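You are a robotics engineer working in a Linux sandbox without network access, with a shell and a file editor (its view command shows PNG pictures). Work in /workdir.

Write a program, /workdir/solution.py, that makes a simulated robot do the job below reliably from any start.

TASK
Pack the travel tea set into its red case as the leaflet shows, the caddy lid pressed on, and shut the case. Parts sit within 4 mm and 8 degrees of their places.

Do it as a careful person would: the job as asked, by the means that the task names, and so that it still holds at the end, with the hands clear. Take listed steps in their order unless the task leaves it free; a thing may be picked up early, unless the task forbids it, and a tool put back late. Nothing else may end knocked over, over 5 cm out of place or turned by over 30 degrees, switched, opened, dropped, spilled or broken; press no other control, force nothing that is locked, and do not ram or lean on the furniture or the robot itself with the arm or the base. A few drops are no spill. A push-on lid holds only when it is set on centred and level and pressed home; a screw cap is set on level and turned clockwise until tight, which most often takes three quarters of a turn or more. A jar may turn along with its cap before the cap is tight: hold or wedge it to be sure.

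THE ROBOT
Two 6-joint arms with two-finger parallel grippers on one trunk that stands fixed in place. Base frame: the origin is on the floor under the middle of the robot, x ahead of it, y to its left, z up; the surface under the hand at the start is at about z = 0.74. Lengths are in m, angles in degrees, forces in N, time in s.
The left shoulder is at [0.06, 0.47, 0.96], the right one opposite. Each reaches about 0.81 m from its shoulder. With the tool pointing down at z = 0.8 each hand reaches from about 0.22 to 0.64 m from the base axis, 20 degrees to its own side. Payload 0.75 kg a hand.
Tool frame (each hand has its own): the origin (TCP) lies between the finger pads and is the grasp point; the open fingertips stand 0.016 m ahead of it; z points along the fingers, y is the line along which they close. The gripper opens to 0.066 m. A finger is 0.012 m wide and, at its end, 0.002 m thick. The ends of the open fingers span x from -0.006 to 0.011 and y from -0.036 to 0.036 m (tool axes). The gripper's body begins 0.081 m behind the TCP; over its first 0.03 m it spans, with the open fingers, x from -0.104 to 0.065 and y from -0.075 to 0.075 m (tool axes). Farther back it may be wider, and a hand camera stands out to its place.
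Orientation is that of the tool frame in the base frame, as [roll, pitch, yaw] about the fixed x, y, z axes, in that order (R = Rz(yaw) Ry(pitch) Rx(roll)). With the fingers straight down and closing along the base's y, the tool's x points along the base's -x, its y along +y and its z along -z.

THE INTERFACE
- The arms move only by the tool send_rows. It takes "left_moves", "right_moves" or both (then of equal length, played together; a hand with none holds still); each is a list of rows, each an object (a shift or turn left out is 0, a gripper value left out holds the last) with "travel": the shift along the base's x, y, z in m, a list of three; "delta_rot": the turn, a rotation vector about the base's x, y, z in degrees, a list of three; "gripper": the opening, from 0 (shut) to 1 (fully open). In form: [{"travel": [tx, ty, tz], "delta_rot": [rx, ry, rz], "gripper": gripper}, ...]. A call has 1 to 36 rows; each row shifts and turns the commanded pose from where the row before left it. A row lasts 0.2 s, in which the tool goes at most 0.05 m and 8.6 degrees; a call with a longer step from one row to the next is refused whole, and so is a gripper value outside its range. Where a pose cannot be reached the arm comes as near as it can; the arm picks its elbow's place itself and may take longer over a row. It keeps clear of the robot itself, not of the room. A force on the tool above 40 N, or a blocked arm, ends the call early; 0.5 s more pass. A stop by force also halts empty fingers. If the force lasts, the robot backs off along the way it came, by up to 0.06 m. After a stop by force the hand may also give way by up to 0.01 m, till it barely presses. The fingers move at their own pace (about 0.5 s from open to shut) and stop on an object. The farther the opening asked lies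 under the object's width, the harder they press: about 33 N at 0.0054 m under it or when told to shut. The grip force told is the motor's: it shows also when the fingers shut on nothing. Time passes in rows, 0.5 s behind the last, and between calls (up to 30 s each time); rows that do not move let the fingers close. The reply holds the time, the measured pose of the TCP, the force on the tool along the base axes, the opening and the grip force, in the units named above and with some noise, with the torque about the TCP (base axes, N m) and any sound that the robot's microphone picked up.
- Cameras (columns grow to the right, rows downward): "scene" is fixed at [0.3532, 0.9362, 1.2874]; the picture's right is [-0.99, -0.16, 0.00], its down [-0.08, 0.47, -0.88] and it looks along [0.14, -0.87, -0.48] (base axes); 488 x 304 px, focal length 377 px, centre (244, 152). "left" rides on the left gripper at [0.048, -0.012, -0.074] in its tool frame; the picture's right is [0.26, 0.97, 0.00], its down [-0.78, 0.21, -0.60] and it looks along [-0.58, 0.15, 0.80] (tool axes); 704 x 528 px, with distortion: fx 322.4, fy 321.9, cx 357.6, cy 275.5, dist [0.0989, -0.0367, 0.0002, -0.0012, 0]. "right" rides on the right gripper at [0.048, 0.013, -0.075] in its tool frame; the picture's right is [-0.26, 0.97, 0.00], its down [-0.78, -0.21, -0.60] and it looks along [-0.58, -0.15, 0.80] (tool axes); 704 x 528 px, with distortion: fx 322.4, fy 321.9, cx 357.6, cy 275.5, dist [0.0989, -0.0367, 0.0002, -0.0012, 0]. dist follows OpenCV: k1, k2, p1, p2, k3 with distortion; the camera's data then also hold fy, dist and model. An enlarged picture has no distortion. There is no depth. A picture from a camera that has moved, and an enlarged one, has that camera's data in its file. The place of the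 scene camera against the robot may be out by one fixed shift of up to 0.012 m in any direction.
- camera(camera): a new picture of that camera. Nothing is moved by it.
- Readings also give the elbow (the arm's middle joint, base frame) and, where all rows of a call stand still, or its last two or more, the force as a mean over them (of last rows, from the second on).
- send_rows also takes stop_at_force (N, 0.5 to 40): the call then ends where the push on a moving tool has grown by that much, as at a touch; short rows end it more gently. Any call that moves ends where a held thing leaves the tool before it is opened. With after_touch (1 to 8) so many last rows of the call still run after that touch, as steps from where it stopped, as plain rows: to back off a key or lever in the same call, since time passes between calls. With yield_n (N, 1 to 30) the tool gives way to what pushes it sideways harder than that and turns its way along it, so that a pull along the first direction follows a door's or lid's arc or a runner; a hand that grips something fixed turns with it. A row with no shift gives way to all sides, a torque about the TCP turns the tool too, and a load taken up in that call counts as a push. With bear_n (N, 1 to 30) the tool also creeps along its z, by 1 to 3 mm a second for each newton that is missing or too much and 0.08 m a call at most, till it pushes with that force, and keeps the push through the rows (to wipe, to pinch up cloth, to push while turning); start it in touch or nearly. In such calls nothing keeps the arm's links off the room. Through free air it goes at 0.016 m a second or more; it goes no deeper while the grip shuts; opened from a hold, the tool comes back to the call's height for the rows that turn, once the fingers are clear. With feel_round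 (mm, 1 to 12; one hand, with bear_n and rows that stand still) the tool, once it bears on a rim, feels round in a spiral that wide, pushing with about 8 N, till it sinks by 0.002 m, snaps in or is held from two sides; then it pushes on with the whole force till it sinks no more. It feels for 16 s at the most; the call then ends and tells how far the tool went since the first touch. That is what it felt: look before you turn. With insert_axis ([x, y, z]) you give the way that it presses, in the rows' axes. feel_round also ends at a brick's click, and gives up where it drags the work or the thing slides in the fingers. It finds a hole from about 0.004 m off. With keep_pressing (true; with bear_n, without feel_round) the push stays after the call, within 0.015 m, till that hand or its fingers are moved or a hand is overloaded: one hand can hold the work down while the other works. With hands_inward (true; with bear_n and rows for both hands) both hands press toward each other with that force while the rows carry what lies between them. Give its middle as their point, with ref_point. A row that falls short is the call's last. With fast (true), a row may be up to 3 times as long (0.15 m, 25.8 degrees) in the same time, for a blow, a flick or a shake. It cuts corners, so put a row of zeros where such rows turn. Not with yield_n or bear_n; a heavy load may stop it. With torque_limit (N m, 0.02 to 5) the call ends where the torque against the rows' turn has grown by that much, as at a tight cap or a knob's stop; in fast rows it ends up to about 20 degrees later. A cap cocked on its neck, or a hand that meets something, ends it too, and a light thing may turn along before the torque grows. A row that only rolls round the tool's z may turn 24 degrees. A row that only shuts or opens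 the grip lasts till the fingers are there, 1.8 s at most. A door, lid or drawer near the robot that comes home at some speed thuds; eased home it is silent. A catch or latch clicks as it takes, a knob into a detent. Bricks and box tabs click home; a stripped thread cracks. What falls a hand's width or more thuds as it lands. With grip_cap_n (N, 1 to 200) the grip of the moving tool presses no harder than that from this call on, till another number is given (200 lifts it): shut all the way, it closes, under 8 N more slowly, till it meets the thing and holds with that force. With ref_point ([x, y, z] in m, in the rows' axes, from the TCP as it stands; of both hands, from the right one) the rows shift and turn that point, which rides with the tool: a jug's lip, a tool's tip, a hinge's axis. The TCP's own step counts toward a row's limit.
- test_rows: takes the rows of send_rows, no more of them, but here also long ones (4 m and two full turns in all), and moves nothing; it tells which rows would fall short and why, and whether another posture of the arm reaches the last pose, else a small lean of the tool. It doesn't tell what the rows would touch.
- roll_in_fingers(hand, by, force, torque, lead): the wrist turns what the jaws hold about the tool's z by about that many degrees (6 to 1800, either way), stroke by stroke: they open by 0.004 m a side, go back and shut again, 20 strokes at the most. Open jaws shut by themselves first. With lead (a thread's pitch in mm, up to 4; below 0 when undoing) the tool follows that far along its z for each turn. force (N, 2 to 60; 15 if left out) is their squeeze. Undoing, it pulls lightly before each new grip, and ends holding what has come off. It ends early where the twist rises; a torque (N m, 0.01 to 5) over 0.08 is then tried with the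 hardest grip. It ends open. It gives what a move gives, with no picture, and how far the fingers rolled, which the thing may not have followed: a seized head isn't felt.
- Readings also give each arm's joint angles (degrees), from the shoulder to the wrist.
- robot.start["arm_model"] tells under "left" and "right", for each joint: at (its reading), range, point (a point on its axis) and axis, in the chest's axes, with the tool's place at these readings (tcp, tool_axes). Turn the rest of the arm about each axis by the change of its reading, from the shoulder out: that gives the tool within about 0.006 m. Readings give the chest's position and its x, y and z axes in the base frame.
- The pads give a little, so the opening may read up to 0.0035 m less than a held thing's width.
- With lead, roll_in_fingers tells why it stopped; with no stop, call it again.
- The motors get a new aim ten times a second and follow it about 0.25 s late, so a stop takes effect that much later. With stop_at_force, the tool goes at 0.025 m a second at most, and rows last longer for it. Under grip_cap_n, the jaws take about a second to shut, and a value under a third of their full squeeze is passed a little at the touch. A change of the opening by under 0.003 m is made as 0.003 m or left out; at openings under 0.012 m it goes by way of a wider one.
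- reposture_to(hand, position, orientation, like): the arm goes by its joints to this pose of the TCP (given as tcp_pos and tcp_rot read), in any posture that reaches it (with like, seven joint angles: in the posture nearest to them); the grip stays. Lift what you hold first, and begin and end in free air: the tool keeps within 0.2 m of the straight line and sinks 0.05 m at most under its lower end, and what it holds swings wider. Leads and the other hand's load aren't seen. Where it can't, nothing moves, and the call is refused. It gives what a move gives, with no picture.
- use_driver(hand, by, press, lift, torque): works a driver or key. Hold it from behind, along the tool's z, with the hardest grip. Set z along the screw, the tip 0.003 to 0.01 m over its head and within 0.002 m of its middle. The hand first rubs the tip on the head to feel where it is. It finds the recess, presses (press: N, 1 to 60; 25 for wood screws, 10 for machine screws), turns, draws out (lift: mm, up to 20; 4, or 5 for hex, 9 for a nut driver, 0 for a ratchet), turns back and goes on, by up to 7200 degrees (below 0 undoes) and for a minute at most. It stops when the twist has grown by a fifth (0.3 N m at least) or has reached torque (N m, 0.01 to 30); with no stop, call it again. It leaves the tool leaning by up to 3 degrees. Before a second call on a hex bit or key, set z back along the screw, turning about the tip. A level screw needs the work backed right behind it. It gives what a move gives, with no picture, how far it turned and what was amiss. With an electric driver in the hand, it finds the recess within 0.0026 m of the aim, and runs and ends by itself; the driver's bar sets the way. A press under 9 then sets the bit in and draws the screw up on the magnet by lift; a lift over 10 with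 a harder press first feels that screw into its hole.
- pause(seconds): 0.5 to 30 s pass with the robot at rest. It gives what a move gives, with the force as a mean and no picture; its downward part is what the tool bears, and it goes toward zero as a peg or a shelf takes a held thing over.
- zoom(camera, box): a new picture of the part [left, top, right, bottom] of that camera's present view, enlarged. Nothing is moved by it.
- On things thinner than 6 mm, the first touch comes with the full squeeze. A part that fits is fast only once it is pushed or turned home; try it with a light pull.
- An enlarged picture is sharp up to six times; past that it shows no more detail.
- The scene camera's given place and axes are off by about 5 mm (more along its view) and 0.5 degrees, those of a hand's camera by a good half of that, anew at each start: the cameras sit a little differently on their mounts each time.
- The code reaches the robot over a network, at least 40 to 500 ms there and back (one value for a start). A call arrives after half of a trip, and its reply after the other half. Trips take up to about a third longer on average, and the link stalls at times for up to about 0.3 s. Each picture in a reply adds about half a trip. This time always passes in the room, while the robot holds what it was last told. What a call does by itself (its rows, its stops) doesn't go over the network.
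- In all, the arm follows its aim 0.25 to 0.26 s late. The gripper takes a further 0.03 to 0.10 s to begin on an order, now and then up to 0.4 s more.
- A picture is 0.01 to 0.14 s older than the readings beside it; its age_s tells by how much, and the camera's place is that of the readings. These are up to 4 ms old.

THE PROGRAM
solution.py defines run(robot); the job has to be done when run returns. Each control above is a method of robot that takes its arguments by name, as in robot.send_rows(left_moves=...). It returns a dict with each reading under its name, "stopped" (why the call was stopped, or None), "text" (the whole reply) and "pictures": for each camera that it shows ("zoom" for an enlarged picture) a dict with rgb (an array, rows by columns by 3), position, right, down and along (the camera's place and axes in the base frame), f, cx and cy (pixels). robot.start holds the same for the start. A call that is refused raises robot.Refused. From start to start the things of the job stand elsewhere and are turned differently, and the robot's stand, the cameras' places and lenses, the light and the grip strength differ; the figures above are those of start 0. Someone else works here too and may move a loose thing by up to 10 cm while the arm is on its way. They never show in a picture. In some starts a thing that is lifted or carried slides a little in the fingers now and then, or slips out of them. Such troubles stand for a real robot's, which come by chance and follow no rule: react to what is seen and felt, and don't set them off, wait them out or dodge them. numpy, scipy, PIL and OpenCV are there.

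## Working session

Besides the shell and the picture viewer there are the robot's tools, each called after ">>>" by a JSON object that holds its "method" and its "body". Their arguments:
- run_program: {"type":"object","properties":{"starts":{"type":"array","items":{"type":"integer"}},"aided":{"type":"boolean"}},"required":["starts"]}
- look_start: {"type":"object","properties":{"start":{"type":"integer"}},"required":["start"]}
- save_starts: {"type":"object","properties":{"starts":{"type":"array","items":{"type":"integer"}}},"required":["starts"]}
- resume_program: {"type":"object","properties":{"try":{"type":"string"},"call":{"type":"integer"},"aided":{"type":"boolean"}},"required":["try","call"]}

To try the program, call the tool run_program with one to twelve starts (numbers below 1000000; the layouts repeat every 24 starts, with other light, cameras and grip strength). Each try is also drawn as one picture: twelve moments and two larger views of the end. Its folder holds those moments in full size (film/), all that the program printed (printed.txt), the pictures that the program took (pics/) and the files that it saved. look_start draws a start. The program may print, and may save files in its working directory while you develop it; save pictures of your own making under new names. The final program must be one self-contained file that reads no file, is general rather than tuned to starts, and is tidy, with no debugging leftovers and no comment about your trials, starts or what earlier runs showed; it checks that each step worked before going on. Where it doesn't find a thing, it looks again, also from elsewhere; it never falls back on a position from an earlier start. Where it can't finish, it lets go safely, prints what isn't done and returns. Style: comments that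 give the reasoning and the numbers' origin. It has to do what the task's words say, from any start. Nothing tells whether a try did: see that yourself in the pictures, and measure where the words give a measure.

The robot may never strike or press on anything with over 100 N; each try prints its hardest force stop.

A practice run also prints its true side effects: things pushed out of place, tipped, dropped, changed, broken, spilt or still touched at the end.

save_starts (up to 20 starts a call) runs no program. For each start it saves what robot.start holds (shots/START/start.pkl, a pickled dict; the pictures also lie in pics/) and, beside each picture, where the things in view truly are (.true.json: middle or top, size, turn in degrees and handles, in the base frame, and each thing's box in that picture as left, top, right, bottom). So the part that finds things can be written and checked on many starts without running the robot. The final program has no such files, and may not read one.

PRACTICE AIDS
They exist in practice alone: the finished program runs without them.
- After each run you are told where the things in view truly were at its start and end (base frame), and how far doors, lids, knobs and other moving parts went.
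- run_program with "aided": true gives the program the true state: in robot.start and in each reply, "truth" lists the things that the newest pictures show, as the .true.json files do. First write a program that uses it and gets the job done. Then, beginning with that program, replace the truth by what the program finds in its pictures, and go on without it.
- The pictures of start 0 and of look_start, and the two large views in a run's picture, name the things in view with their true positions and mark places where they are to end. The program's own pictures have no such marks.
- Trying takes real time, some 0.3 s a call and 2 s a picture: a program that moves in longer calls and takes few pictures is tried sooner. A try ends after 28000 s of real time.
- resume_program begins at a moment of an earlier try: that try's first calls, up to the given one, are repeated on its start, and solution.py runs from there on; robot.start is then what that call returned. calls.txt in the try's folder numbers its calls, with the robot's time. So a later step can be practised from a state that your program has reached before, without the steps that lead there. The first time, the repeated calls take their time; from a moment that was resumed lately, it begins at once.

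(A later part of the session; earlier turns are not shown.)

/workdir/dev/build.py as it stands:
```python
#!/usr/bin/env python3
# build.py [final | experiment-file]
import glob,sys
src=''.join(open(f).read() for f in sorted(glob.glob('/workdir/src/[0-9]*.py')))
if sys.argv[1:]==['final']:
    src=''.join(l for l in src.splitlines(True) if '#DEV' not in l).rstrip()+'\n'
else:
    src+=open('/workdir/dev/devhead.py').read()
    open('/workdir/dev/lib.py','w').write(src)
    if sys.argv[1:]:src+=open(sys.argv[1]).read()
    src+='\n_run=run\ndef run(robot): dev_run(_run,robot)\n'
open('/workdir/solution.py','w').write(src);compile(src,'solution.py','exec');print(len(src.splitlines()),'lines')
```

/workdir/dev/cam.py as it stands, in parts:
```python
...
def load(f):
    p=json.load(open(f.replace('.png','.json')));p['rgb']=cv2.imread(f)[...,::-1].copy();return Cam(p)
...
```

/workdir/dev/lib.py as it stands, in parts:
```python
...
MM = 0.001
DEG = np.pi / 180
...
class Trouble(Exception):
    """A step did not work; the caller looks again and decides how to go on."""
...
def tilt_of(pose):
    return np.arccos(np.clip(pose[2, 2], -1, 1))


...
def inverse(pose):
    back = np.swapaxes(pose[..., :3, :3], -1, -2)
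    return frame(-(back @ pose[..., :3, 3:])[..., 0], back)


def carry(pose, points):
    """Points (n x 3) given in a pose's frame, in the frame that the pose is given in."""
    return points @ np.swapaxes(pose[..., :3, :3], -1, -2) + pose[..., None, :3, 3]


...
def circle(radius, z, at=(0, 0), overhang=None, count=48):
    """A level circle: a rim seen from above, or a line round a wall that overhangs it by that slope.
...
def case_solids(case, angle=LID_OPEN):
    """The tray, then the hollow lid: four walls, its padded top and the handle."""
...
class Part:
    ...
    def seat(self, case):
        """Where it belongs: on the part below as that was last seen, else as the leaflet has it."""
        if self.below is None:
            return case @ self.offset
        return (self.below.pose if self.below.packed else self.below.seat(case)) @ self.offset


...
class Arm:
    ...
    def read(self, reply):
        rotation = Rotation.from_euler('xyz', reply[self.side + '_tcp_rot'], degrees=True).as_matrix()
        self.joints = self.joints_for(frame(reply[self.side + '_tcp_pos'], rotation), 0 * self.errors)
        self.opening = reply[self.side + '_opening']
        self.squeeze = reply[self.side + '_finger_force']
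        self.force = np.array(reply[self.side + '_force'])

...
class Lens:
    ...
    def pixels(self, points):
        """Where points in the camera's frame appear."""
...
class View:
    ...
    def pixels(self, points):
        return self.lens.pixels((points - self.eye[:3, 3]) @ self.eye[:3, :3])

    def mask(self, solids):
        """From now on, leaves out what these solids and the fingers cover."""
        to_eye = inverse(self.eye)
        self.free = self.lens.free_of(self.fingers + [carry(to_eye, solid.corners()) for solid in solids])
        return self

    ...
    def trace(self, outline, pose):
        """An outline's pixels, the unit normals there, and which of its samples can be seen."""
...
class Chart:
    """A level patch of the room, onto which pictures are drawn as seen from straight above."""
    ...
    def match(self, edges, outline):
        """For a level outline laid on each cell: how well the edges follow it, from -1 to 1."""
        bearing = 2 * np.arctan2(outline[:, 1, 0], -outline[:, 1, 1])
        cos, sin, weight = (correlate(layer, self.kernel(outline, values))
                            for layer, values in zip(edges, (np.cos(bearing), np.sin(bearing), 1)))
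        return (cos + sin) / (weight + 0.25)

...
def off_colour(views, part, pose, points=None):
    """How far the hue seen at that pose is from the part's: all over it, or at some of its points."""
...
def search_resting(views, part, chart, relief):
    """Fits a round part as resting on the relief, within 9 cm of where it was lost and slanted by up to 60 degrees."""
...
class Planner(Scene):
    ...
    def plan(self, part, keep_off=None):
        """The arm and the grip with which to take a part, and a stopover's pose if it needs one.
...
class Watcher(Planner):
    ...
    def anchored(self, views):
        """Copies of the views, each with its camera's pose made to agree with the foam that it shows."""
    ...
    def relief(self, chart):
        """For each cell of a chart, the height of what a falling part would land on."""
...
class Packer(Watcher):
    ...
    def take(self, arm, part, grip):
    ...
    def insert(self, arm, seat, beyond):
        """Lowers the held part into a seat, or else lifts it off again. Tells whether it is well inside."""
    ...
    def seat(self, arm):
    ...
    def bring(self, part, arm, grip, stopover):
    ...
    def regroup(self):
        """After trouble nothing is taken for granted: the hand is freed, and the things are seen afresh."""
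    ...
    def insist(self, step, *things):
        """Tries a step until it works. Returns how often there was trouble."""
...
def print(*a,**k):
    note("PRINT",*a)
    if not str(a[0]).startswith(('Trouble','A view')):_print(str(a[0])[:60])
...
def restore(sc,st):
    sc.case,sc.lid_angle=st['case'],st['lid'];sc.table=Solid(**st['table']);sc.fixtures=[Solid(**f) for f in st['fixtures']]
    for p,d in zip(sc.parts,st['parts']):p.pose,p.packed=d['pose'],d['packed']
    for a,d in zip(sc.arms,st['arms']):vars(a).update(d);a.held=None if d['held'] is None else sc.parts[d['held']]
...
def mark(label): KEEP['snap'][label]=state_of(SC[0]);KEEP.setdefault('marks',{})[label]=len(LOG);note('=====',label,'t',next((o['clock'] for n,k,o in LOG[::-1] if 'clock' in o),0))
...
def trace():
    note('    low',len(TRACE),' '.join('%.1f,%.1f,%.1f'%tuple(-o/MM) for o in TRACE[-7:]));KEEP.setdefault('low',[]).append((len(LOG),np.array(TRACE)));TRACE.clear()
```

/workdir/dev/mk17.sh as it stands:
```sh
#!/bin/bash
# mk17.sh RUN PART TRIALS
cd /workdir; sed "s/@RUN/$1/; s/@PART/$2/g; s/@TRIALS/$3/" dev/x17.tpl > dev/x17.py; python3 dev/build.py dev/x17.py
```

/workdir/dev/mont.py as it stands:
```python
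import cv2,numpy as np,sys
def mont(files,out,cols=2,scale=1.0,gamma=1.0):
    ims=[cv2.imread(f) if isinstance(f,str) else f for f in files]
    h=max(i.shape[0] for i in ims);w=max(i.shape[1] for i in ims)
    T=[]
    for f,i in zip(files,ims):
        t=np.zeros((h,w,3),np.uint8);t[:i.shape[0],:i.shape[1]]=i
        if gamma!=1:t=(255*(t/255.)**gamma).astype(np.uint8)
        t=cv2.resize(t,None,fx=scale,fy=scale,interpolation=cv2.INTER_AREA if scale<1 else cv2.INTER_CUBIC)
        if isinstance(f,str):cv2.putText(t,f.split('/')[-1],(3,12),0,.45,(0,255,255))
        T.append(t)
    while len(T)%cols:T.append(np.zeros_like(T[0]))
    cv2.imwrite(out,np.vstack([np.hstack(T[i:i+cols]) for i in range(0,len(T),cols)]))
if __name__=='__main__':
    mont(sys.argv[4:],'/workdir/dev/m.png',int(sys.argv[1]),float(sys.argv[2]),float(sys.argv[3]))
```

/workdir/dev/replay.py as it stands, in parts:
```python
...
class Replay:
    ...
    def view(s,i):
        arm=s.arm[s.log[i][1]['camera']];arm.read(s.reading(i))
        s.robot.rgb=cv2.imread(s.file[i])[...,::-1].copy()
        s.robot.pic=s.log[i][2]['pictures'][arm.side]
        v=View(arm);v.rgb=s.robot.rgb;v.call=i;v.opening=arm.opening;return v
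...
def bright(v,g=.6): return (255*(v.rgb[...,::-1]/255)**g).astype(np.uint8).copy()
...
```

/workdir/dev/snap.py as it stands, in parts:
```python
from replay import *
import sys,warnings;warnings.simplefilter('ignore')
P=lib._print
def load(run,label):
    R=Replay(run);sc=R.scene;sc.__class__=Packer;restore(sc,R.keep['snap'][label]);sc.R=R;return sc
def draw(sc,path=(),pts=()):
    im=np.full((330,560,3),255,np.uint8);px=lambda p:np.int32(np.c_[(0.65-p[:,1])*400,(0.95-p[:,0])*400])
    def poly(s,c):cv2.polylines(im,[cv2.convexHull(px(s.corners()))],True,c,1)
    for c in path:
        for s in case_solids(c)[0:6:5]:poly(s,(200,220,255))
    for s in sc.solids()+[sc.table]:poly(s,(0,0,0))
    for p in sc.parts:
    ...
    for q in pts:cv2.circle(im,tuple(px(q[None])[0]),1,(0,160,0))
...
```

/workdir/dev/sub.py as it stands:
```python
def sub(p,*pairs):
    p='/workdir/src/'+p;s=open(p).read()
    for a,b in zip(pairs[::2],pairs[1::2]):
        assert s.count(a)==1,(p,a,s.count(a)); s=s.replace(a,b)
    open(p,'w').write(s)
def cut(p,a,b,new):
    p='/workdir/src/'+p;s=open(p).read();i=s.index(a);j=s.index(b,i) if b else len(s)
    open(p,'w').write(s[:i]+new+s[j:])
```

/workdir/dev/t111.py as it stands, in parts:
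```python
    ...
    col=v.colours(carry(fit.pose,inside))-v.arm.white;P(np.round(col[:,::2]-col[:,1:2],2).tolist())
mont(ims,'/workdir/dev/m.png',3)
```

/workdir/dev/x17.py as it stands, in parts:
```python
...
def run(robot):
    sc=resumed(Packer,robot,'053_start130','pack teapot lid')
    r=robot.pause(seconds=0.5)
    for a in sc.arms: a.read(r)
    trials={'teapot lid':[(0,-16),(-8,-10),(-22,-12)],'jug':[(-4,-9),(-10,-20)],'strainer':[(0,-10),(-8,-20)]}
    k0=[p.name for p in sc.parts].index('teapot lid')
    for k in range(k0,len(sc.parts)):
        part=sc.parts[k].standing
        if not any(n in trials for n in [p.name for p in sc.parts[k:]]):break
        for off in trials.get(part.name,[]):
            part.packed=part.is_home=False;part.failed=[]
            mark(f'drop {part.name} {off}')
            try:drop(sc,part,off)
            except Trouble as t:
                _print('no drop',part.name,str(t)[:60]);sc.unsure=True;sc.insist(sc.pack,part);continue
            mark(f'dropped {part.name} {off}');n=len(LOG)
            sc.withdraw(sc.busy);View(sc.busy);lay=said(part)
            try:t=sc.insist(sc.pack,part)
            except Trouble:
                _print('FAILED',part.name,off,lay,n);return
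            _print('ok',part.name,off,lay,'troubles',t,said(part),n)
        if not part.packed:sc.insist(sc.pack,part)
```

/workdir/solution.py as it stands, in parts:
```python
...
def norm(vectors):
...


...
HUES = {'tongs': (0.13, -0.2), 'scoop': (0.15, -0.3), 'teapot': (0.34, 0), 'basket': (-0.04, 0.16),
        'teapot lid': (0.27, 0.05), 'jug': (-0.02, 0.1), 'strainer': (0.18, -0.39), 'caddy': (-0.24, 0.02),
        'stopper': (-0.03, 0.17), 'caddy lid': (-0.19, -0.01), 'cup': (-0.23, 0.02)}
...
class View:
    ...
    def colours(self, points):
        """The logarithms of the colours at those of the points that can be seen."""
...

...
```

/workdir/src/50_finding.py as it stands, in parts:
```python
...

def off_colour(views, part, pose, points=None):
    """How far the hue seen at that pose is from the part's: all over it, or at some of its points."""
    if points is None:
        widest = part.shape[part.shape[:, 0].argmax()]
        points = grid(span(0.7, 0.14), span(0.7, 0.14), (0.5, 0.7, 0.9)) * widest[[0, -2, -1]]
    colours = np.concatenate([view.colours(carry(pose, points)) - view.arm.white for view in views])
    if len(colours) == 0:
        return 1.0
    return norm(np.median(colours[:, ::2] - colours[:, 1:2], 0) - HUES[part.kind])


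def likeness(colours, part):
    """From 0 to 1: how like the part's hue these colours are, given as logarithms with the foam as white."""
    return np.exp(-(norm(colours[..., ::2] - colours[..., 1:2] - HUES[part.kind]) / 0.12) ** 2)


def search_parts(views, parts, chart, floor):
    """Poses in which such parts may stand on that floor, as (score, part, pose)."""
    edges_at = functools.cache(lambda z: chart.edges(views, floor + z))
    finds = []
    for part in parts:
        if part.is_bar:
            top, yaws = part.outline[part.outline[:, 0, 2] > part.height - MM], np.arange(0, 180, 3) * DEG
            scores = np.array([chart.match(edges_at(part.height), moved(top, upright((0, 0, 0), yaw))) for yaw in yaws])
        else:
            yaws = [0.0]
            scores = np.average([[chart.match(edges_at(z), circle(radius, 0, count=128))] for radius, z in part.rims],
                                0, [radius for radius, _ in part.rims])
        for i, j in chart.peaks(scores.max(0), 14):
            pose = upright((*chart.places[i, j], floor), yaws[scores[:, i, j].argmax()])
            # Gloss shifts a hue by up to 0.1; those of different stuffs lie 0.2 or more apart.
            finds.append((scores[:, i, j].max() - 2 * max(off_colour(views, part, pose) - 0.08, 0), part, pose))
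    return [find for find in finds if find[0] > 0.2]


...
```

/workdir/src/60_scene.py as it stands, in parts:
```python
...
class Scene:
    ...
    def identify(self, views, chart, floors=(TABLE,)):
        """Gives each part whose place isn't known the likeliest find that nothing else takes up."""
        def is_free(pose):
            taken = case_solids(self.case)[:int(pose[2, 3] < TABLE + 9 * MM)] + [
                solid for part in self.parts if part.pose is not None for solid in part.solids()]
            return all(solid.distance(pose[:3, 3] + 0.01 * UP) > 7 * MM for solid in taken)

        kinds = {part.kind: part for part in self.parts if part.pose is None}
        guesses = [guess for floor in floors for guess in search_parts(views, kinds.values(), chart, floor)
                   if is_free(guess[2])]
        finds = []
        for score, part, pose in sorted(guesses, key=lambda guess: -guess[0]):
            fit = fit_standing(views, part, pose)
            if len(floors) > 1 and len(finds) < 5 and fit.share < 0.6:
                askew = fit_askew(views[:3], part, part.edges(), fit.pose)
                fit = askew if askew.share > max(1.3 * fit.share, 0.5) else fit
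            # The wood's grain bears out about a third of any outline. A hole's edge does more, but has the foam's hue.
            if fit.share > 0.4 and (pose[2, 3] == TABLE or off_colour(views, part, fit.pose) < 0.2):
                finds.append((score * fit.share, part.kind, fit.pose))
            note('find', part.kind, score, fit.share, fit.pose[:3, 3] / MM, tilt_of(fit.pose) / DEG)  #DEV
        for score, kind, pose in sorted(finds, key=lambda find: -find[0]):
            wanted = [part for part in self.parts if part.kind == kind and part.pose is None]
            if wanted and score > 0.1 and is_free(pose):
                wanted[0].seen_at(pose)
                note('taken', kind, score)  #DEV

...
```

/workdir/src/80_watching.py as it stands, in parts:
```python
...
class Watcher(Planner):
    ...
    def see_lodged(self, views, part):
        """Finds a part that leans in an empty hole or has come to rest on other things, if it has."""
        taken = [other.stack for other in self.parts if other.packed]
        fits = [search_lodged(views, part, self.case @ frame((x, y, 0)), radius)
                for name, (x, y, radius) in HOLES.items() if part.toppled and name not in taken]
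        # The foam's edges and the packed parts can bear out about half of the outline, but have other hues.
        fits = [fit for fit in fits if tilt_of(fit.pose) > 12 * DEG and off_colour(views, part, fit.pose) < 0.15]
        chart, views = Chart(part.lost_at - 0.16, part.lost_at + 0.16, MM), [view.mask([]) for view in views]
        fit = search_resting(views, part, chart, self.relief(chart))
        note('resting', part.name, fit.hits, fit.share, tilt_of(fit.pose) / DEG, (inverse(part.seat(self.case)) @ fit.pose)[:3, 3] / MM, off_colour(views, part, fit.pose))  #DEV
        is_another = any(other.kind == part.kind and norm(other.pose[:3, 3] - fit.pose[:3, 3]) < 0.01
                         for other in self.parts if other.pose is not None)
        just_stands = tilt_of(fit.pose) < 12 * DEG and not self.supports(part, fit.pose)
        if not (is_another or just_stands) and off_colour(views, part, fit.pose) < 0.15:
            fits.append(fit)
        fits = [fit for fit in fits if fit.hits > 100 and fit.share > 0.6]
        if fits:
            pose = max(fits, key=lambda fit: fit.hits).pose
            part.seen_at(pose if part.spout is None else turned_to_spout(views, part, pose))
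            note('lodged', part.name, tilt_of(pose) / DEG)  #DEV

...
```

>>> {"method": "resume_program", "body": {"try": "053_start130", "call": 301, "aided": true}}

```text
start 130: the program ran to its end; ended at 2462 s after 833 calls; force stops 0; side effects: none; picture: runs/055_start130/film.png
truly, at the start (base frame, m): tea case middle [0.46, -0.11, 0.756], turned -90.0 degrees; clay teapot middle [0.334, -0.614, 0.769], turned 100.0 degrees; infuser basket middle [0.476, 0.128, 0.762], turned -157.0 degrees; teapot lid middle [0.342, -0.36, 0.752], turned 107.0 degrees; porcelain jug middle [0.359, 0.3, 0.774], turned 6.0 degrees; brass strainer middle [0.674, -0.421, 0.752], turned -5.0 degrees; small tea caddy middle [0.383, 0.114, 0.77], turned -179.0 degrees; caddy stopper middle [0.42, 0.21, 0.75], turned 178.0 degrees; small tea cup middle [0.62, 0.103, 0.758], turned -116.0 degrees; small tea cup middle [0.492, 0.304, 0.758], turned -101.0 degrees; small tea cup middle [0.471, -0.346, 0.758], turned -72.0 degrees; small tea cup middle [0.361, -0.497, 0.758], turned -67.0 degrees; bamboo tongs middle [0.635, 0.297, 0.748], turned 117.0 degrees; bamboo scoop middle [0.449, -0.522, 0.748], turned -50.0 degrees; caddy lid middle [0.562, -0.463, 0.756], turned 53.0 degrees; tea case lid middle [0.653, -0.11, 0.874], turned to 102.0 degrees (shut 0.0, open 102.0)
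truly, at the end (base frame, m): tea case middle [0.44, 0.041, 0.756], turned -91.0 degrees; clay teapot middle [0.493, 0.137, 0.783], turned -92.0 degrees; infuser basket middle [0.499, 0.137, 0.798], turned -136.0 degrees; teapot lid middle [0.441, 0.076, 0.788], turned -99.0 degrees; porcelain jug middle [0.359, 0.3, 0.774], turned 6.0 degrees; brass strainer middle [0.641, -0.521, 0.752], turned -15.0 degrees; small tea caddy middle [0.454, 0.389, 0.77], turned -147.0 degrees; caddy stopper middle [0.547, 0.398, 0.75], turned -161.0 degrees; small tea cup middle [0.604, 0.329, 0.758], turned -132.0 degrees; small tea cup middle [0.492, 0.304, 0.758], turned -101.0 degrees; small tea cup middle [0.471, -0.491, 0.758], turned -82.0 degrees; small tea cup middle [0.361, -0.497, 0.758], turned -67.0 degrees; bamboo tongs middle [0.438, 0.098, 0.771], turned -91.0 degrees; bamboo scoop middle [0.434, -0.05, 0.771], turned 89.0 degrees; caddy lid middle [0.562, -0.463, 0.756], turned 53.0 degrees
truly, parts that move: tea case lid turns from 0 (shut) to 102 (open) degrees: 102 at the start, 102 to 102 on the way, 102 at the end
ok teapot lid (0, -16) ([-7.0, -12.0, 7.0], 0) troubles 0 ([1.0, -0.0, 0.0], 0) 19
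ok teapot lid (-8, -10) ([-4.0, -2.0, 6.0], 18) troubles 0 ([1.0, -1.0, 0.0], 0) 81
FAILED teapot lid (-22, -12) ([-75.0, -41.0, -38.0], 131) 145
```

```bash
cd /workdir && cp keep/solution_b.py solution.py; cat > dev/nn.sh <<'EOF'
#!/bin/bash
# nn.sh [from-pattern] [lines]: the telling notes of the newest run
f=$(ls -d /workdir/runs/*/ | sort | tail -1)notes.txt
awk -v p="${1:-=====}" 'index($0,p){f=1} f' $f | grep "=====\|resting\|lodged\|toppled\|taken\|PRINT\|plan \|STOPPED" | cut -c1-125 | head -${2:-40}
EOF
chmod +x dev/nn.sh; dev/nn.sh dropped 45
```

```text
[19] ===== dropped teapot lid (0, -16) t 569.50 
[32] resting teapot lid 256 0.75 1.36 [-7.75,-11.01,7.4] 0.04 
[32] lodged teapot lid 1.36 
[32] ===== pack teapot lid t 588.90 
[32] plan teapot lid right cost=0.55 direct=0.55 grip=[0.,20.,0.] via=None
[66] ===== drop teapot lid (-8, -10) t 639.60 
[81] ===== dropped teapot lid (-8, -10) t 660.30 
[94] ===== pack teapot lid t 680.80 
[94] plan teapot lid right cost=1.94 direct=1.94 grip=[0.,40.,0.] via=None
[129] ===== drop teapot lid (-22, -12) t 726.50 
[145] ===== dropped teapot lid (-22, -12) t 748.90 
[158] resting teapot lid 116 0.32 42.77 [-78.7,-39.31,-30.4] 0.13 
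[164] resting teapot lid 164 0.44 48.71 [-79.38,-38.81,-29.63] 0.13 
[177] resting teapot lid 207 0.33 42.29 [-79.15,-39.59,-29.96] 0.12 
[177] taken teapot lid 0.13 
[177] ===== pack teapot lid t 821.50 
[177] plan strainer right cost=2.65 direct=inf grip=[0.,15.,0.] via=[0.64,-0.52]
[207] plan cup 3 right cost=2.57 direct=inf grip=[0.,10.,0.] via=[0.47,-0.49]
[268] plan teapot lid right cost=5.83 direct=5.83 grip=[0.,-30.,0.] via=None
[270] PRINT Trouble: the teapot lid is not where it was 
[280] resting teapot lid 89 0.47 55.28 [103.58,-6.44,-33.05] 0.20 
[286] resting teapot lid 83 0.45 52.63 [93.9,-13.29,-31.64] 0.15 
[299] resting teapot lid 100 0.45 49.20 [91.95,-21.82,-32.89] 0.13 
[312] resting teapot lid 200 0.45 47.84 [88.64,-29.35,-35.] 0.13 
[312] taken teapot lid 0.12 
[312] ===== pack teapot lid' t 1116.40 
[312] plan caddy left cost=2.77 direct=inf grip=[0.,10.,0.] via=[0.55,0.23]
[345] plan cup 2 left cost=3.60 direct=inf grip=[0.,30.,0.] via=[0.6,0.33]
[411] plan teapot lid right cost=3.21 direct=3.21 grip=[0.,45.,0.] via=None
[413] PRINT Trouble: the teapot lid is not where it was 
[423] resting teapot lid 162 0.39 52.76 [-116.,-251.89,-34.33] 0.02 
[429] resting teapot lid 109 0.33 51.56 [-39.43,-273.98,-29.72] 0.13 
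[442] resting teapot lid 119 0.34 57.81 [-19.67,-247.58,-27.11] 0.19 
[456] resting teapot lid 190 0.32 57.27 [-7.,-253.76,-24.66] 0.09 
[456] taken teapot lid 0.11 
[456] ===== pack teapot lid'' t 1445.70 
[456] plan caddy left cost=2.71 direct=inf grip=[0.,10.,0.] via=[0.45,0.39]
[487] plan stopper left cost=2.77 direct=inf grip=[0.,-0.,0.] via=[0.54,0.4]
[538] plan teapot lid right cost=6.53 direct=6.53 grip=[0.,55.,0.] via=None
[541] PRINT Trouble: the teapot lid is not where it was 
[551] resting teapot lid 117 0.41 54.30 [-68.28,-269.91,-33.22] 0.04 
[557] resting teapot lid 125 0.35 52.17 [-58.37,-273.84,-33.85] 0.09 
[570] resting teapot lid 170 0.29 66.53 [-16.03,-237.96,-24.44] 0.18 
[584] resting teapot lid 193 0.29 59.94 [-47.5,-268.46,-26.94] 0.16 
[614] resting teapot lid 152 0.33 65.70 [-17.43,-237.21,-22.39] 0.18 
```

```bash
cd /workdir && python3 - <<'EOF'
import glob,re
sv=[];out=[]
for f in sorted(glob.glob('runs/0[3-5]*/notes.txt')):
    L=open(f).read().split('\n');started=False
    for i,l in enumerate(L):
        if '=====' in l: started=True
        m=re.match(r'\[(\d+)\] taken (.*) ([\d.]+) $',l)
        if not m: continue
        if not started and int(m[1])>40: sv.append((float(m[3]),m[2]));continue
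        nxt=next((x for x in L[i+1:] if f'see {m[2]}' in x),'')
        n=re.search(r'(\d+)/(\d+)',nxt); ok=n and int(n[1])>0.45*max(int(n[2]),1) and int(n[2])>0
        out.append((float(m[3]),m[2],'T' if ok else 'F'))
sv.sort();print('survey',len(sv),sv[:12])
for t in 'TF':print(t,[(s,n) for s,n,k in sorted(out) if k==t][:22])
EOF
```

```text
survey 728 [(0.18, 'teapot'), (0.21, 'teapot'), (0.21, 'teapot lid'), (0.21, 'tongs'), (0.23, 'teapot'), (0.23, 'tongs'), (0.24, 'strainer'), (0.24, 'tongs'), (0.24, 'tongs'), (0.25, 'teapot'), (0.25, 'teapot lid'), (0.25, 'teapot lid')]
T [(0.15, 'teapot lid'), (0.16, 'jug'), (0.19, 'jug'), (0.19, 'jug'), (0.25, 'caddy'), (0.26, 'teapot lid'), (0.28, 'teapot lid'), (0.28, 'tongs'), (0.29, 'teapot'), (0.29, 'tongs'), (0.3, 'teapot lid'), (0.34, 'caddy'), (0.35, 'teapot'), (0.37, 'teapot'), (0.38, 'caddy'), (0.39, 'cup'), (0.4, 'tongs'), (0.4, 'tongs'), (0.41, 'cup'), (0.5, 'caddy lid'), (0.51, 'jug'), (0.51, 'scoop')]
F [(0.11, 'caddy'), (0.11, 'jug'), (0.11, 'jug'), (0.11, 'teapot'), (0.11, 'teapot lid'), (0.12, 'jug'), (0.12, 'teapot lid'), (0.12, 'teapot lid'), (0.13, 'caddy lid'), (0.13, 'caddy lid'), (0.13, 'teapot lid'), (0.14, 'teapot lid'), (0.14, 'teapot lid'), (0.15, 'jug'), (0.15, 'teapot'), (0.15, 'teapot lid'), (0.15, 'teapot lid'), (0.15, 'teapot lid'), (0.15, 'teapot lid'), (0.15, 'teapot lid'), (0.16, 'jug'), (0.16, 'teapot lid')]
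```

```bash
cd /workdir && python3 - <<'EOF'
import sys;sys.path.insert(0,'/workdir/dev')
from sub import *
s=open('/workdir/src/60_scene.py').read()
if 'score > 0.1 and is_free' in s:
    sub('60_scene.py',"""            if wanted and score > 0.1 and is_free(pose):
""","""            # Chance likenesses score up to 0.16. They only tempt where the part itself may not be standing at all.
            if wanted and score > (0.1 if wanted[0].lost_at is None else 0.17) and is_free(pose):
""")
t=open('/workdir/dev/x17.tpl').read()
if 'def brief' not in t:
    t='''def brief(sc,step,*things):
    for attempt in range(3):
        try:
            if sc.unsure:sc.regroup()
            sc.unsure=False;mark(' '.join([step.__name__]+[x.name for x in things])+"'"*attempt);step(*things);return attempt
        except Trouble as trouble:
            print('Trouble:',trouble);sc.unsure=True
            if 'nowhere' in str(trouble):break
    raise Trouble('no')
'''+t.replace('try:t=sc.insist(sc.pack,part)','try:t=brief(sc,sc.pack,part)')
    open('/workdir/dev/x17.tpl','w').write(t)
EOF
grep -n "0.17" src/60_scene.py; dev/mk17.sh 053_start130 "teapot lid" "{'jug':[(-4,-9)],'strainer':[(0,-10),(-8,-17)],'caddy':[(-4,-4),(-10,-10)],'stopper':[(0,-7)],'caddy lid':[(-5,-5)],'cup 1':[(8,8)],'cup 2':[(12,14)],'cup 3':[(0,30)],'cup 4':[(25,0)]}"
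```

```text
18:        self.body = [Solid.between(np.eye(4), (-0.3, -0.6, TABLE), (0.176, 0.6, 0.838))] + [
322:            if wanted and score > (0.1 if wanted[0].lost_at is None else 0.17) and is_free(pose):
388:        tools = self.viewpoints(arm, (edges + 2 * self.case[:3, 3]) / 3, (0.17, 0.48), 4000)
2800 lines
```

>>> {"method": "resume_program", "body": {"try": "053_start130", "call": 301, "aided": true}}

```text
start 130: the program ran to its end; ended at 1688 s after 514 calls; force stops 0; side effects: none; picture: runs/056_start130/film.png
truly, at the start (base frame, m): tea case middle [0.46, -0.11, 0.756], turned -90.0 degrees; clay teapot middle [0.334, -0.614, 0.769], turned 100.0 degrees; infuser basket middle [0.476, 0.128, 0.762], turned -157.0 degrees; teapot lid middle [0.342, -0.36, 0.752], turned 107.0 degrees; porcelain jug middle [0.359, 0.3, 0.774], turned 6.0 degrees; brass strainer middle [0.674, -0.421, 0.752], turned -5.0 degrees; small tea caddy middle [0.383, 0.114, 0.77], turned -179.0 degrees; caddy stopper middle [0.42, 0.21, 0.75], turned 178.0 degrees; small tea cup middle [0.62, 0.103, 0.758], turned -116.0 degrees; small tea cup middle [0.492, 0.304, 0.758], turned -101.0 degrees; small tea cup middle [0.471, -0.346, 0.758], turned -72.0 degrees; small tea cup middle [0.361, -0.497, 0.758], turned -67.0 degrees; bamboo tongs middle [0.635, 0.297, 0.748], turned 117.0 degrees; bamboo scoop middle [0.449, -0.522, 0.748], turned -50.0 degrees; caddy lid middle [0.562, -0.463, 0.756], turned 53.0 degrees; tea case lid middle [0.653, -0.11, 0.874], turned to 102.0 degrees (shut 0.0, open 102.0)
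truly, at the end (base frame, m): tea case middle [0.457, -0.11, 0.756], turned -89.0 degrees; clay teapot middle [0.507, -0.011, 0.783], turned -89.0 degrees; infuser basket middle [0.514, -0.011, 0.798], turned -132.0 degrees; teapot lid middle [0.514, -0.011, 0.826], turned 65.0 degrees; porcelain jug middle [0.509, -0.102, 0.787], turned -89.0 degrees; brass strainer middle [0.514, -0.102, 0.818], turned -22.0 degrees; small tea caddy middle [0.524, -0.183, 0.791], turned 120.0 degrees; caddy stopper middle [0.42, 0.21, 0.75], turned 178.0 degrees; small tea cup middle [0.62, 0.103, 0.758], turned -116.0 degrees; small tea cup middle [0.492, 0.304, 0.758], turned -101.0 degrees; small tea cup middle [0.471, -0.346, 0.758], turned -72.0 degrees; small tea cup middle [0.361, -0.497, 0.758], turned -67.0 degrees; bamboo tongs middle [0.453, -0.051, 0.771], turned -89.0 degrees; bamboo scoop middle [0.456, -0.2, 0.771], turned 91.0 degrees; caddy lid middle [0.562, -0.463, 0.756], turned 53.0 degrees; tea case lid middle [0.65, -0.108, 0.874], turned to 102.0 degrees (shut 0.0, open 102.0)
truly, parts that move: tea case lid turns from 0 (shut) to 102 (open) degrees: 102 at the start, 102 to 102 on the way, 102 at the end
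no drop jug the jug cannot be set down as it is held
ok strainer (0, -10) ([5.0, 1.0, 7.0], 22) troubles 0 ([-1.0, 1.0, -0.0], 0) 134
ok strainer (-8, -17) ([4.0, -1.0, 7.0], 22) troubles 0 ([0.0, 0.0, -0.0], 0) 204
ok caddy (-4, -4) ([-8.0, 4.0, 8.0], 37) troubles 0 ([1.0, -1.0, 0.0], 0) 274
FAILED caddy (-10, -10) ([-9.0, 8.0, 7.0], 51) 364
```

```bash
cd /workdir && cp keep/solution_b.py solution.py; dev/nn.sh dropped 200 | grep -v "= drop \|plan " | tail -42
```

```text
[134] ===== dropped strainer (0, -10) t 747.70 
[147] ===== pack strainer t 765.80 
[204] ===== dropped strainer (-8, -17) t 842.20 
[217] ===== pack strainer t 860.90 
[274] ===== dropped caddy (-4, -4) t 941.50 
[287] toppled caddy 151 0.31 [464.19,-342.79,769.21] 92.21 
[287] resting caddy 326 0.59 36.70 [7.84,-3.07,14.81] 0.23 
[293] toppled caddy 146 0.32 [465.63,-350.36,769.26] 71.27 
[293] resting caddy 309 0.57 36.50 [7.65,-2.65,14.37] 0.22 
[306] toppled caddy 153 0.41 [655.28,115.88,739.58] 19.49 
[306] resting caddy 399 0.57 37.14 [8.56,-2.81,14.87] 0.12 
[306] lodged caddy 38.26 
[306] ===== pack caddy t 1054.70 
[364] ===== dropped caddy (-10, -10) t 1167.50 
[377] toppled caddy 78 0.29 [458.5,-348.28,769.23] 61.37 
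[377] resting caddy 354 0.67 52.19 [8.99,-6.06,19.31] 0.24 
[383] toppled caddy 149 0.30 [455.33,-339.39,770.59] 44.88 
[383] resting caddy 359 0.72 52.10 [8.6,-5.92,18.38] 0.24 
[396] toppled caddy 260 0.26 [471.74,-351.01,769.83] 110.10 
[396] resting caddy 497 0.66 51.67 [8.01,-6.46,18.63] 0.16 
[410] toppled caddy 195 0.32 [624.73,101.28,737.04] 175.68 
[410] resting caddy 463 0.60 52.32 [8.91,-6.48,19.47] 0.18 
[440] toppled caddy 203 0.27 [630.,106.3,767.86] -174.40 
[440] resting caddy 416 0.64 52.13 [8.22,-6.68,18.66] 0.16 
[440] taken caddy 0.19 
[440] ===== pack caddy t 1418.30 
[442] PRINT Trouble: the caddy is not where it was 
[452] resting caddy 329 0.71 51.93 [8.5,-5.78,18.09] 0.22 
[458] toppled caddy 100 0.24 [458.61,-346.66,770.11] 58.65 
[458] resting caddy 410 0.76 52.28 [8.46,-6.05,18.12] 0.25 
[471] toppled caddy 173 0.29 [361.96,-502.6,739.06] 95.14 
[471] resting caddy 544 0.62 51.72 [8.82,-5.94,18.85] 0.18 
[485] toppled caddy 276 0.34 [351.4,-517.15,738.75] 56.06 
[485] resting caddy 656 0.60 52.27 [8.6,-6.45,18.87] 0.17 
[514] toppled caddy 310 0.31 [361.79,-504.1,737.45] 87.65 
[514] resting caddy 441 0.52 51.56 [8.79,-5.41,17.94] 0.06 
[514] PRINT Trouble: the caddy is nowhere to be seen 
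```

```bash
cd /workdir/dev && cat > t112.py <<'EOF'
from snap import *
from mont import mont
run,name=sys.argv[1:3];ims=[]
R=Replay(run);sc=R.scene;sc.__class__=Packer
for grp in sys.argv[3:]:
    views=[]
    for c in map(int,grp.split(',')):
        i=max(k for k in R.calls if k<c);restore(sc,R.keep['snap'][i]);v=R.view(i);views.append(v.mask(case_solids(sc.case,sc.lid_angle)[1:]))
    part=[p for p in sc.parts if p.name==name][0];part.pose=None
    views=[v.mask([]) for v in sc.anchored(views)]
    part.lost_at=part.seat(sc.case)[:3,3];chart=Chart(part.lost_at-.16,part.lost_at+.16,MM)
    fit=search_resting(views,part,chart,sc.relief(chart))
    P(grp,fit.hits,round(fit.share,2),round(tilt_of(fit.pose)/DEG),np.round((inverse(part.seat(sc.case))@fit.pose)[:3,3]/MM,1),[round(float(off_colour([v],part,fit.pose)),2) for v in views],round(float(off_colour(views,part,fit.pose)),2))
    for v in views:
        c=v.pixels(carry(fit.pose,np.array([[0,0,part.height/2]])))[0].astype(int);im=np.pad(bright(v),((300,300),(300,300),(0,0)))
        im=cv2.resize(im[c[1]+230:c[1]+370,c[0]+230:c[0]+370],None,fx=2,fy=2)
        px,_,seen=v.trace(part.outline,fit.pose)
        for q in (px[seen]+.5-c+70)*2-.5:cv2.circle(im,tuple(np.int32(q)),1,(0,0,255),-1)
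        ims.append(im)
mont(ims,'/workdir/dev/m.png',3)
EOF
python3 t112.py 056_start130 caddy 283,285,287 373,375,377
```

```text
283,285,287 326 0.59 37 [ 7.8 -3.1 14.8] [0.23, 0.22, 0.23] 0.23
373,375,377 354 0.67 52 [ 9.  -6.1 19.3] [0.23, 0.22, 0.28] 0.24
```

View /workdir/dev/m.png

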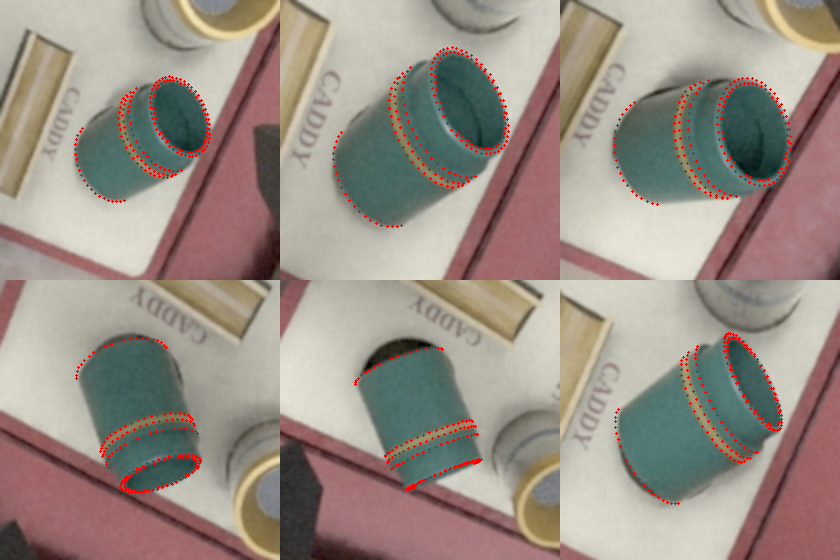

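```bash
cd /workdir && cat > /tmp/e3.py <<'EOF'
import sys;sys.path.insert(0,'/workdir/dev')
from sub import *
cut('50_finding.py','def likeness(colours, part):','def search_parts(views','')
sub('50_finding.py',
'''def off_colour(views, part, pose, points=None):''',
'''def hue_gaps(colours, part):
    """How colours, given as logarithms with the foam as white, differ from the part's hue."""
    gaps = colours[..., ::2] - colours[..., 1:2] - HUES[part.kind]
    if HUES[part.kind][0] < -0.1:           # where it is well lit, the green glaze looks up to 0.2 greener
        gaps[..., 0] -= np.clip(gaps[..., 0], -0.2, 0)
    return gaps


def likeness(colours, part):
    return np.exp(-(norm(hue_gaps(colours, part)) / 0.12) ** 2)


def off_colour(views, part, pose, points=None):''',
"    return norm(np.median(colours[:, ::2] - colours[:, 1:2], 0) - HUES[part.kind])",
"    return norm(np.median(hue_gaps(colours, part), 0))")
sub('80_watching.py',
"""        fits = [fit for fit in fits if tilt_of(fit.pose) > 12 * DEG and off_colour(views, part, fit.pose) < 0.15]
""","""        fits = [fit for fit in fits
                if fit.share > 0.6 and tilt_of(fit.pose) > 12 * DEG and off_colour(views, part, fit.pose) < 0.15]
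""",
"""        if not (is_another or just_stands) and off_colour(views, part, fit.pose) < 0.15:
            fits.append(fit)
        fits = [fit for fit in fits if fit.hits > 100 and fit.share > 0.6]
""","""        if fit.share > 0.55 and off_colour(views, part, fit.pose) < 0.15 and not (is_another or just_stands):
            fits.append(fit)
        fits = [fit for fit in fits if fit.hits > 100]
""")
EOF
python3 /tmp/e3.py && python3 dev/build.py && cp keep/solution_b.py solution.py && cd dev && python3 t112.py 056_start130 caddy 283,285,287 373,375,377 379,381,383; sed -n 1,400p ../runs/056_start130/notes.txt | awk '/lodged caddy 38/{f=1} f' | grep -v "  low\|leeway" | cut -c1-120 | head -24
```

```text
2765 lines
283,285,287 326 0.59 37 [ 7.8 -3.1 14.8] [0.03, 0.03, 0.03] 0.03
373,375,377 354 0.67 52 [ 9.  -6.1 19.3] [0.03, 0.02, 0.08] 0.04
379,381,383 359 0.72 52 [ 8.6 -5.9 18.4] [0.03, 0.06, 0.04] 0.04
[306] lodged caddy 38.26 
[306] ===== pack caddy t 1054.70 
[306] plan caddy right cost=0.75 direct=0.75 grip=[0.,30.,0.] via=None
[309]   see caddy 36/96 [4.8,-5.3,0.,0.,0.,151.9] 
[312] settle 2 [-0.45,-1.08,-2.36] 
[321]   see caddy 14/96 [3.8,-6.4,0.,0.,-0.,152.] 
[322] opening 49.00 width 50.00 
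[324]   see held 157/191 [0.,0.2,-0.6,1.3,0.3,-0.5] 
[324] low way 16 -2.00 
[326]   see held 161/191 [0.1,0.1,0.,-0.1,0.1,0.] 
[326]   see case 53/54 [0.1,-0.8,-0.,0.,-0.,-0.4] 
[346]   see case 50/51 [-0.6,0.1,-0.1,-0.,0.,0.2] 
[346]   see caddy 128/154 [0.3,-0.6,-0.,-0.,-0.,160.2] 
[346] ===== drop caddy (-10, -10) t 1142.00 
[348]   see caddy 117/150 [0.8,-0.8,-0.,-0.,0.,160.2] 
[358]   see caddy 119/147 [0.9,-0.8,-0.1,-0.,0.,161.] 
[359] opening 48.50 width 50.00 
[361]   see held 166/179 [-0.5,0.4,0.1,-0.2,-0.1,0.] 
[361] low way 3 -1.00 
[364] ===== dropped caddy (-10, -10) t 1167.50 
[371]   see case 148/171 [0.3,-0.1,0.1,-0.,0.,-0.1] 
[377]   see caddy 114/448 [1.8,-5.,-0.,0.,0.,-0.] 
[377] hue 0.25 
[377] toppled caddy 78 0.29 [458.5,-348.28,769.23] 61.37 
```

```bash
cd /workdir && dev/mk17.sh 053_start130 "caddy" "{'caddy':[(-10,-10)],'stopper':[(0,-7)],'caddy lid':[(-5,-5)],'cup 1':[(8,8)],'cup 2':[(12,14)],'cup 3':[(0,30)],'cup 4':[(25,0)]}"
```

```text
2808 lines
```

>>> {"method": "resume_program", "body": {"try": "053_start130", "call": 449, "aided": true}}

```text
start 130: the program ran to its end; ended at 1709 s after 551 calls; force stops 0; side effects: none; picture: runs/057_start130/film.png
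truly, at the start (base frame, m): tea case middle [0.46, -0.11, 0.756], turned -90.0 degrees; clay teapot middle [0.334, -0.614, 0.769], turned 100.0 degrees; infuser basket middle [0.476, 0.128, 0.762], turned -157.0 degrees; teapot lid middle [0.342, -0.36, 0.752], turned 107.0 degrees; porcelain jug middle [0.359, 0.3, 0.774], turned 6.0 degrees; brass strainer middle [0.674, -0.421, 0.752], turned -5.0 degrees; small tea caddy middle [0.383, 0.114, 0.77], turned -179.0 degrees; caddy stopper middle [0.42, 0.21, 0.75], turned 178.0 degrees; small tea cup middle [0.62, 0.103, 0.758], turned -116.0 degrees; small tea cup middle [0.492, 0.304, 0.758], turned -101.0 degrees; small tea cup middle [0.471, -0.346, 0.758], turned -72.0 degrees; small tea cup middle [0.361, -0.497, 0.758], turned -67.0 degrees; bamboo tongs middle [0.635, 0.297, 0.748], turned 117.0 degrees; bamboo scoop middle [0.449, -0.522, 0.748], turned -50.0 degrees; caddy lid middle [0.562, -0.463, 0.756], turned 53.0 degrees; tea case lid middle [0.653, -0.11, 0.874], turned to 102.0 degrees (shut 0.0, open 102.0)
truly, at the end (base frame, m): tea case middle [0.458, -0.11, 0.756], turned -89.0 degrees; clay teapot middle [0.508, -0.011, 0.783], turned -88.0 degrees; infuser basket middle [0.514, -0.011, 0.798], turned -132.0 degrees; teapot lid middle [0.514, -0.011, 0.826], turned 66.0 degrees; porcelain jug middle [0.512, -0.103, 0.787], turned -87.0 degrees; brass strainer middle [0.517, -0.102, 0.818], turned 31.0 degrees; small tea caddy middle [0.518, -0.192, 0.784], turned 46.0 degrees; small tea cup middle [0.393, -0.073, 0.772], turned 92.0 degrees; small tea cup middle [0.391, -0.003, 0.772], turned -115.0 degrees; small tea cup middle [0.395, -0.146, 0.772], turned -25.0 degrees; small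 tea cup middle [0.394, -0.219, 0.772], turned -48.0 degrees; bamboo tongs middle [0.454, -0.051, 0.771], turned -89.0 degrees; bamboo scoop middle [0.457, -0.2, 0.771], turned 91.0 degrees; caddy lid middle [0.518, -0.192, 0.818], turned 166.0 degrees; tea case lid middle [0.651, -0.107, 0.874], turned to 102.0 degrees (shut 0.0, open 102.0)
truly, parts that move: tea case lid turns from 0 (shut) to 102 (open) degrees: 102 at the start, 102 to 102 on the way, 102 at the end
ok caddy (-10, -10) ([-8.0, 5.0, 8.0], 37) troubles 0 ([0.0, -0.0, -0.0], 0) 20
no drop stopper the stopper cannot be set down as it is held
ok caddy lid (-5, -5) ([140.0, -61.0, -53.0], 90) troubles 0 ([0.0, 0.0, -0.0], 0) 180
ok cup 1 (8, 8) ([2.0, -1.0, -0.0], 0) troubles 0 ([1.0, -0.0, -0.0], 0) 337
ok cup 2 (12, 14) ([-2.0, 2.0, 6.0], 43) troubles 0 ([-1.0, 1.0, -0.0], 0) 369
ok cup 3 (0, 30) ([-21.0, -1.0, 16.0], 0) troubles 0 ([-0.0, 1.0, -0.0], 0) 438
ok cup 4 (25, 0) ([5.0, 25.0, 16.0], 0) troubles 0 ([0.0, -1.0, -0.0], 0) 503
```

```bash
cd /workdir && cp keep/solution_b.py solution.py; dev/nn.sh dropped 200 | grep -v "= drop \|toppled" | tail -32
```

```text
[20] ===== dropped caddy (-10, -10) t 790.30 
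[33] resting caddy 369 0.67 37.30 [7.6,-4.49,14.64] 0.04 
[33] lodged caddy 37.30 
[33] ===== pack caddy t 808.80 
[33] plan caddy right cost=0.86 direct=0.86 grip=[0.,30.,0.] via=None
[104] ===== pack stopper t 962.60 
[104] plan stopper right cost=1.20 direct=1.20 grip=[0.,20.,0.] via=None
[180] ===== dropped caddy lid (-5, -5) t 1074.00 
[193] plan caddy lid right cost=5.02 direct=inf grip=[0.,10.,0.] via=[0.56,-0.39]
[225] plan caddy lid right cost=2.35 direct=2.35 grip=[180.,45.,0.] via=None
[264] resting caddy lid 345 0.75 0.78 [157.,-42.57,-62.18] 0.10 
[264] taken caddy lid 0.51 
[264] ===== pack caddy lid t 1225.80 
[264] plan caddy lid right cost=0.01 direct=0.01 grip=[0.,10.,0.] via=None
[337] ===== dropped cup 1 (8, 8) t 1348.50 
[351] ===== pack cup 1 t 1373.70 
[369] ===== dropped cup 2 (12, 14) t 1407.30 
[383] ===== pack cup 2 t 1432.60 
[383] plan cup 2 right cost=1.51 direct=1.51 grip=[0.,-25.,0.] via=None
[438] ===== dropped cup 3 (0, 30) t 1524.50 
[451] resting cup 3 229 0.80 0.51 [-20.92,-1.69,15.23] 0.02 
[451] lodged cup 3 0.51 
[451] ===== pack cup 3 t 1543.00 
[451] plan cup 3 right cost=0.05 direct=0.05 grip=[0.,10.,0.] via=None
[503] ===== dropped cup 4 (25, 0) t 1631.30 
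[516] resting cup 4 241 0.84 3.29 [5.16,22.66,15.46] 0.04 
[516] lodged cup 4 3.29 
[516] ===== pack cup 4 t 1650.80 
[516] plan cup 4 right cost=0.02 direct=0.02 grip=[0.,10.,0.] via=None
```

```bash
cd /workdir && md5sum solution.py && python3 - <<'EOF'
import glob,re,pickle,numpy as np
for f in sorted(glob.glob('runs/0[2-3]*/notes.txt')):
    L=open(f).read().split('\n')
    for i,l in enumerate(L):
        if 'STOPPED' in l and 'left the tool' in l:
            part=next((re.search(r'plan (.*?) (left|right)',x)[1] for x in L[i::-1] if re.search(r'\] plan ',x)),'?')
            n=int(re.match(r'\[(\d+)',l)[1])
            prev=[re.sub(r'\[\d+\] +','',x)[:9] for x in L[max(i-2,0):i]]
            st,log,keep=pickle.load(open(f.replace('notes.txt','log.pkl'),'rb'))
            side='left' if 'left hand' in l else 'right';z=log[n-1][2].get(side+'_tcp_pos',[0,0,0])[2]
            kind=part.rstrip(' 1234')
            t=next(([ (t.get('tilt',0),t['centre'][2]) for t in o.get('truth',[]) if t['name'].endswith(kind)] for _,_,o in log[n:n+40] if any(t['name'].endswith(kind) for t in o.get('truth',[]))),None)
            print(f[5:16],part,'z',z,prev,t if t is None else t[:2])
EOF
```

```text
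198fad98ca1cd28947b40180ea403da9  solution.py
022_start3/ scoop z 0.7629 ['see held ', 'settle 3 '] [(57, 0.751)]
025_start16 strainer z 0.8739 ['opening 5', 'see held '] [(0, 0.782)]
025_start17 cup 4 z 0.7827 ['pinch 28.', 'slid [3.8'] [(0, 0.758), (0, 0.758)]
026_start37 strainer z 0.7904 ['see strai', 'opening 5'] [(0, 0.752)]
030_start35 tongs z 0.8588 ['opening 1', 'see held '] [(180, 0.748)]
030_start35 jug z 0.9164 ['opening 5', 'see held '] [(85, 0.765)]
030_start36 teapot z 0.8659 ['opening 5', 'see held '] [(80, 0.765)]
030_start41 cup 4 z 0.7778 ['low 7 0.1', 'pinch 49.'] [(0, 0.758), (0, 0.758)]
031_start42 jug z 0.8068 ['see jug 8', 'opening 5'] [(85, 0.764)]
033_start52 strainer z 0.8374 ['low 5 0.3', 'low 7 -0.'] [(41, 0.843)]
033_start53 teapot z 0.8633 ['opening 5', 'see held '] [(0, 0.769)]
033_start54 jug z 0.9157 ['opening 5', 'see held '] [(55, -59.98)]
033_start56 jug z 0.8292 ['see jug 1', 'opening 5'] [(0, 0.774)]
033_start57 tongs z 0.8139 ['opening 1', 'see held '] [(3, 0.774)]
033_start57 teapot lid z 0.7942 ['see teapo', 'opening 1'] [(0, 0.752)]
035_start54 caddy z 0.8533 ['see held ', 'low way 1'] [(90, 0.765)]
037_start65 caddy z 0.8339 ['see held ', 'low way 2'] [(45, 0.092)]
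037_start65 teapot z 0.8267 ['see held ', 'low way 4'] [(0, 0.769)]
037_start71 jug z 0.8359 ['see held ', 'low way 4'] [(85, 0.766)]
037_start71 jug z 0.8071 ['see jug 6', 'opening 5'] [(85, 0.764)]
```

```bash
cd /workdir && python3 - <<'EOF'
t=open('dev/x17.tpl').read()
if 'while stopover' not in t:
    t=t.replace("    sc.take(arm,part,grip)\n","    while stopover is not None:\n        sc.bring(part,arm,grip,stopover);arm,grip,stopover=sc.plan(part)\n    sc.take(arm,part,grip)\n")
    open('dev/x17.tpl','w').write(t)
EOF
dev/mk17.sh 053_start130 "tongs" "{'tongs':[(7,3)],'scoop':[(-12,5)],'teapot':[(-6,-8)],'basket':[(0,-8),(-8,-15)],'jug':[(-6,-10)],'stopper':[(0,-8)]}"
```

```text
2810 lines
```

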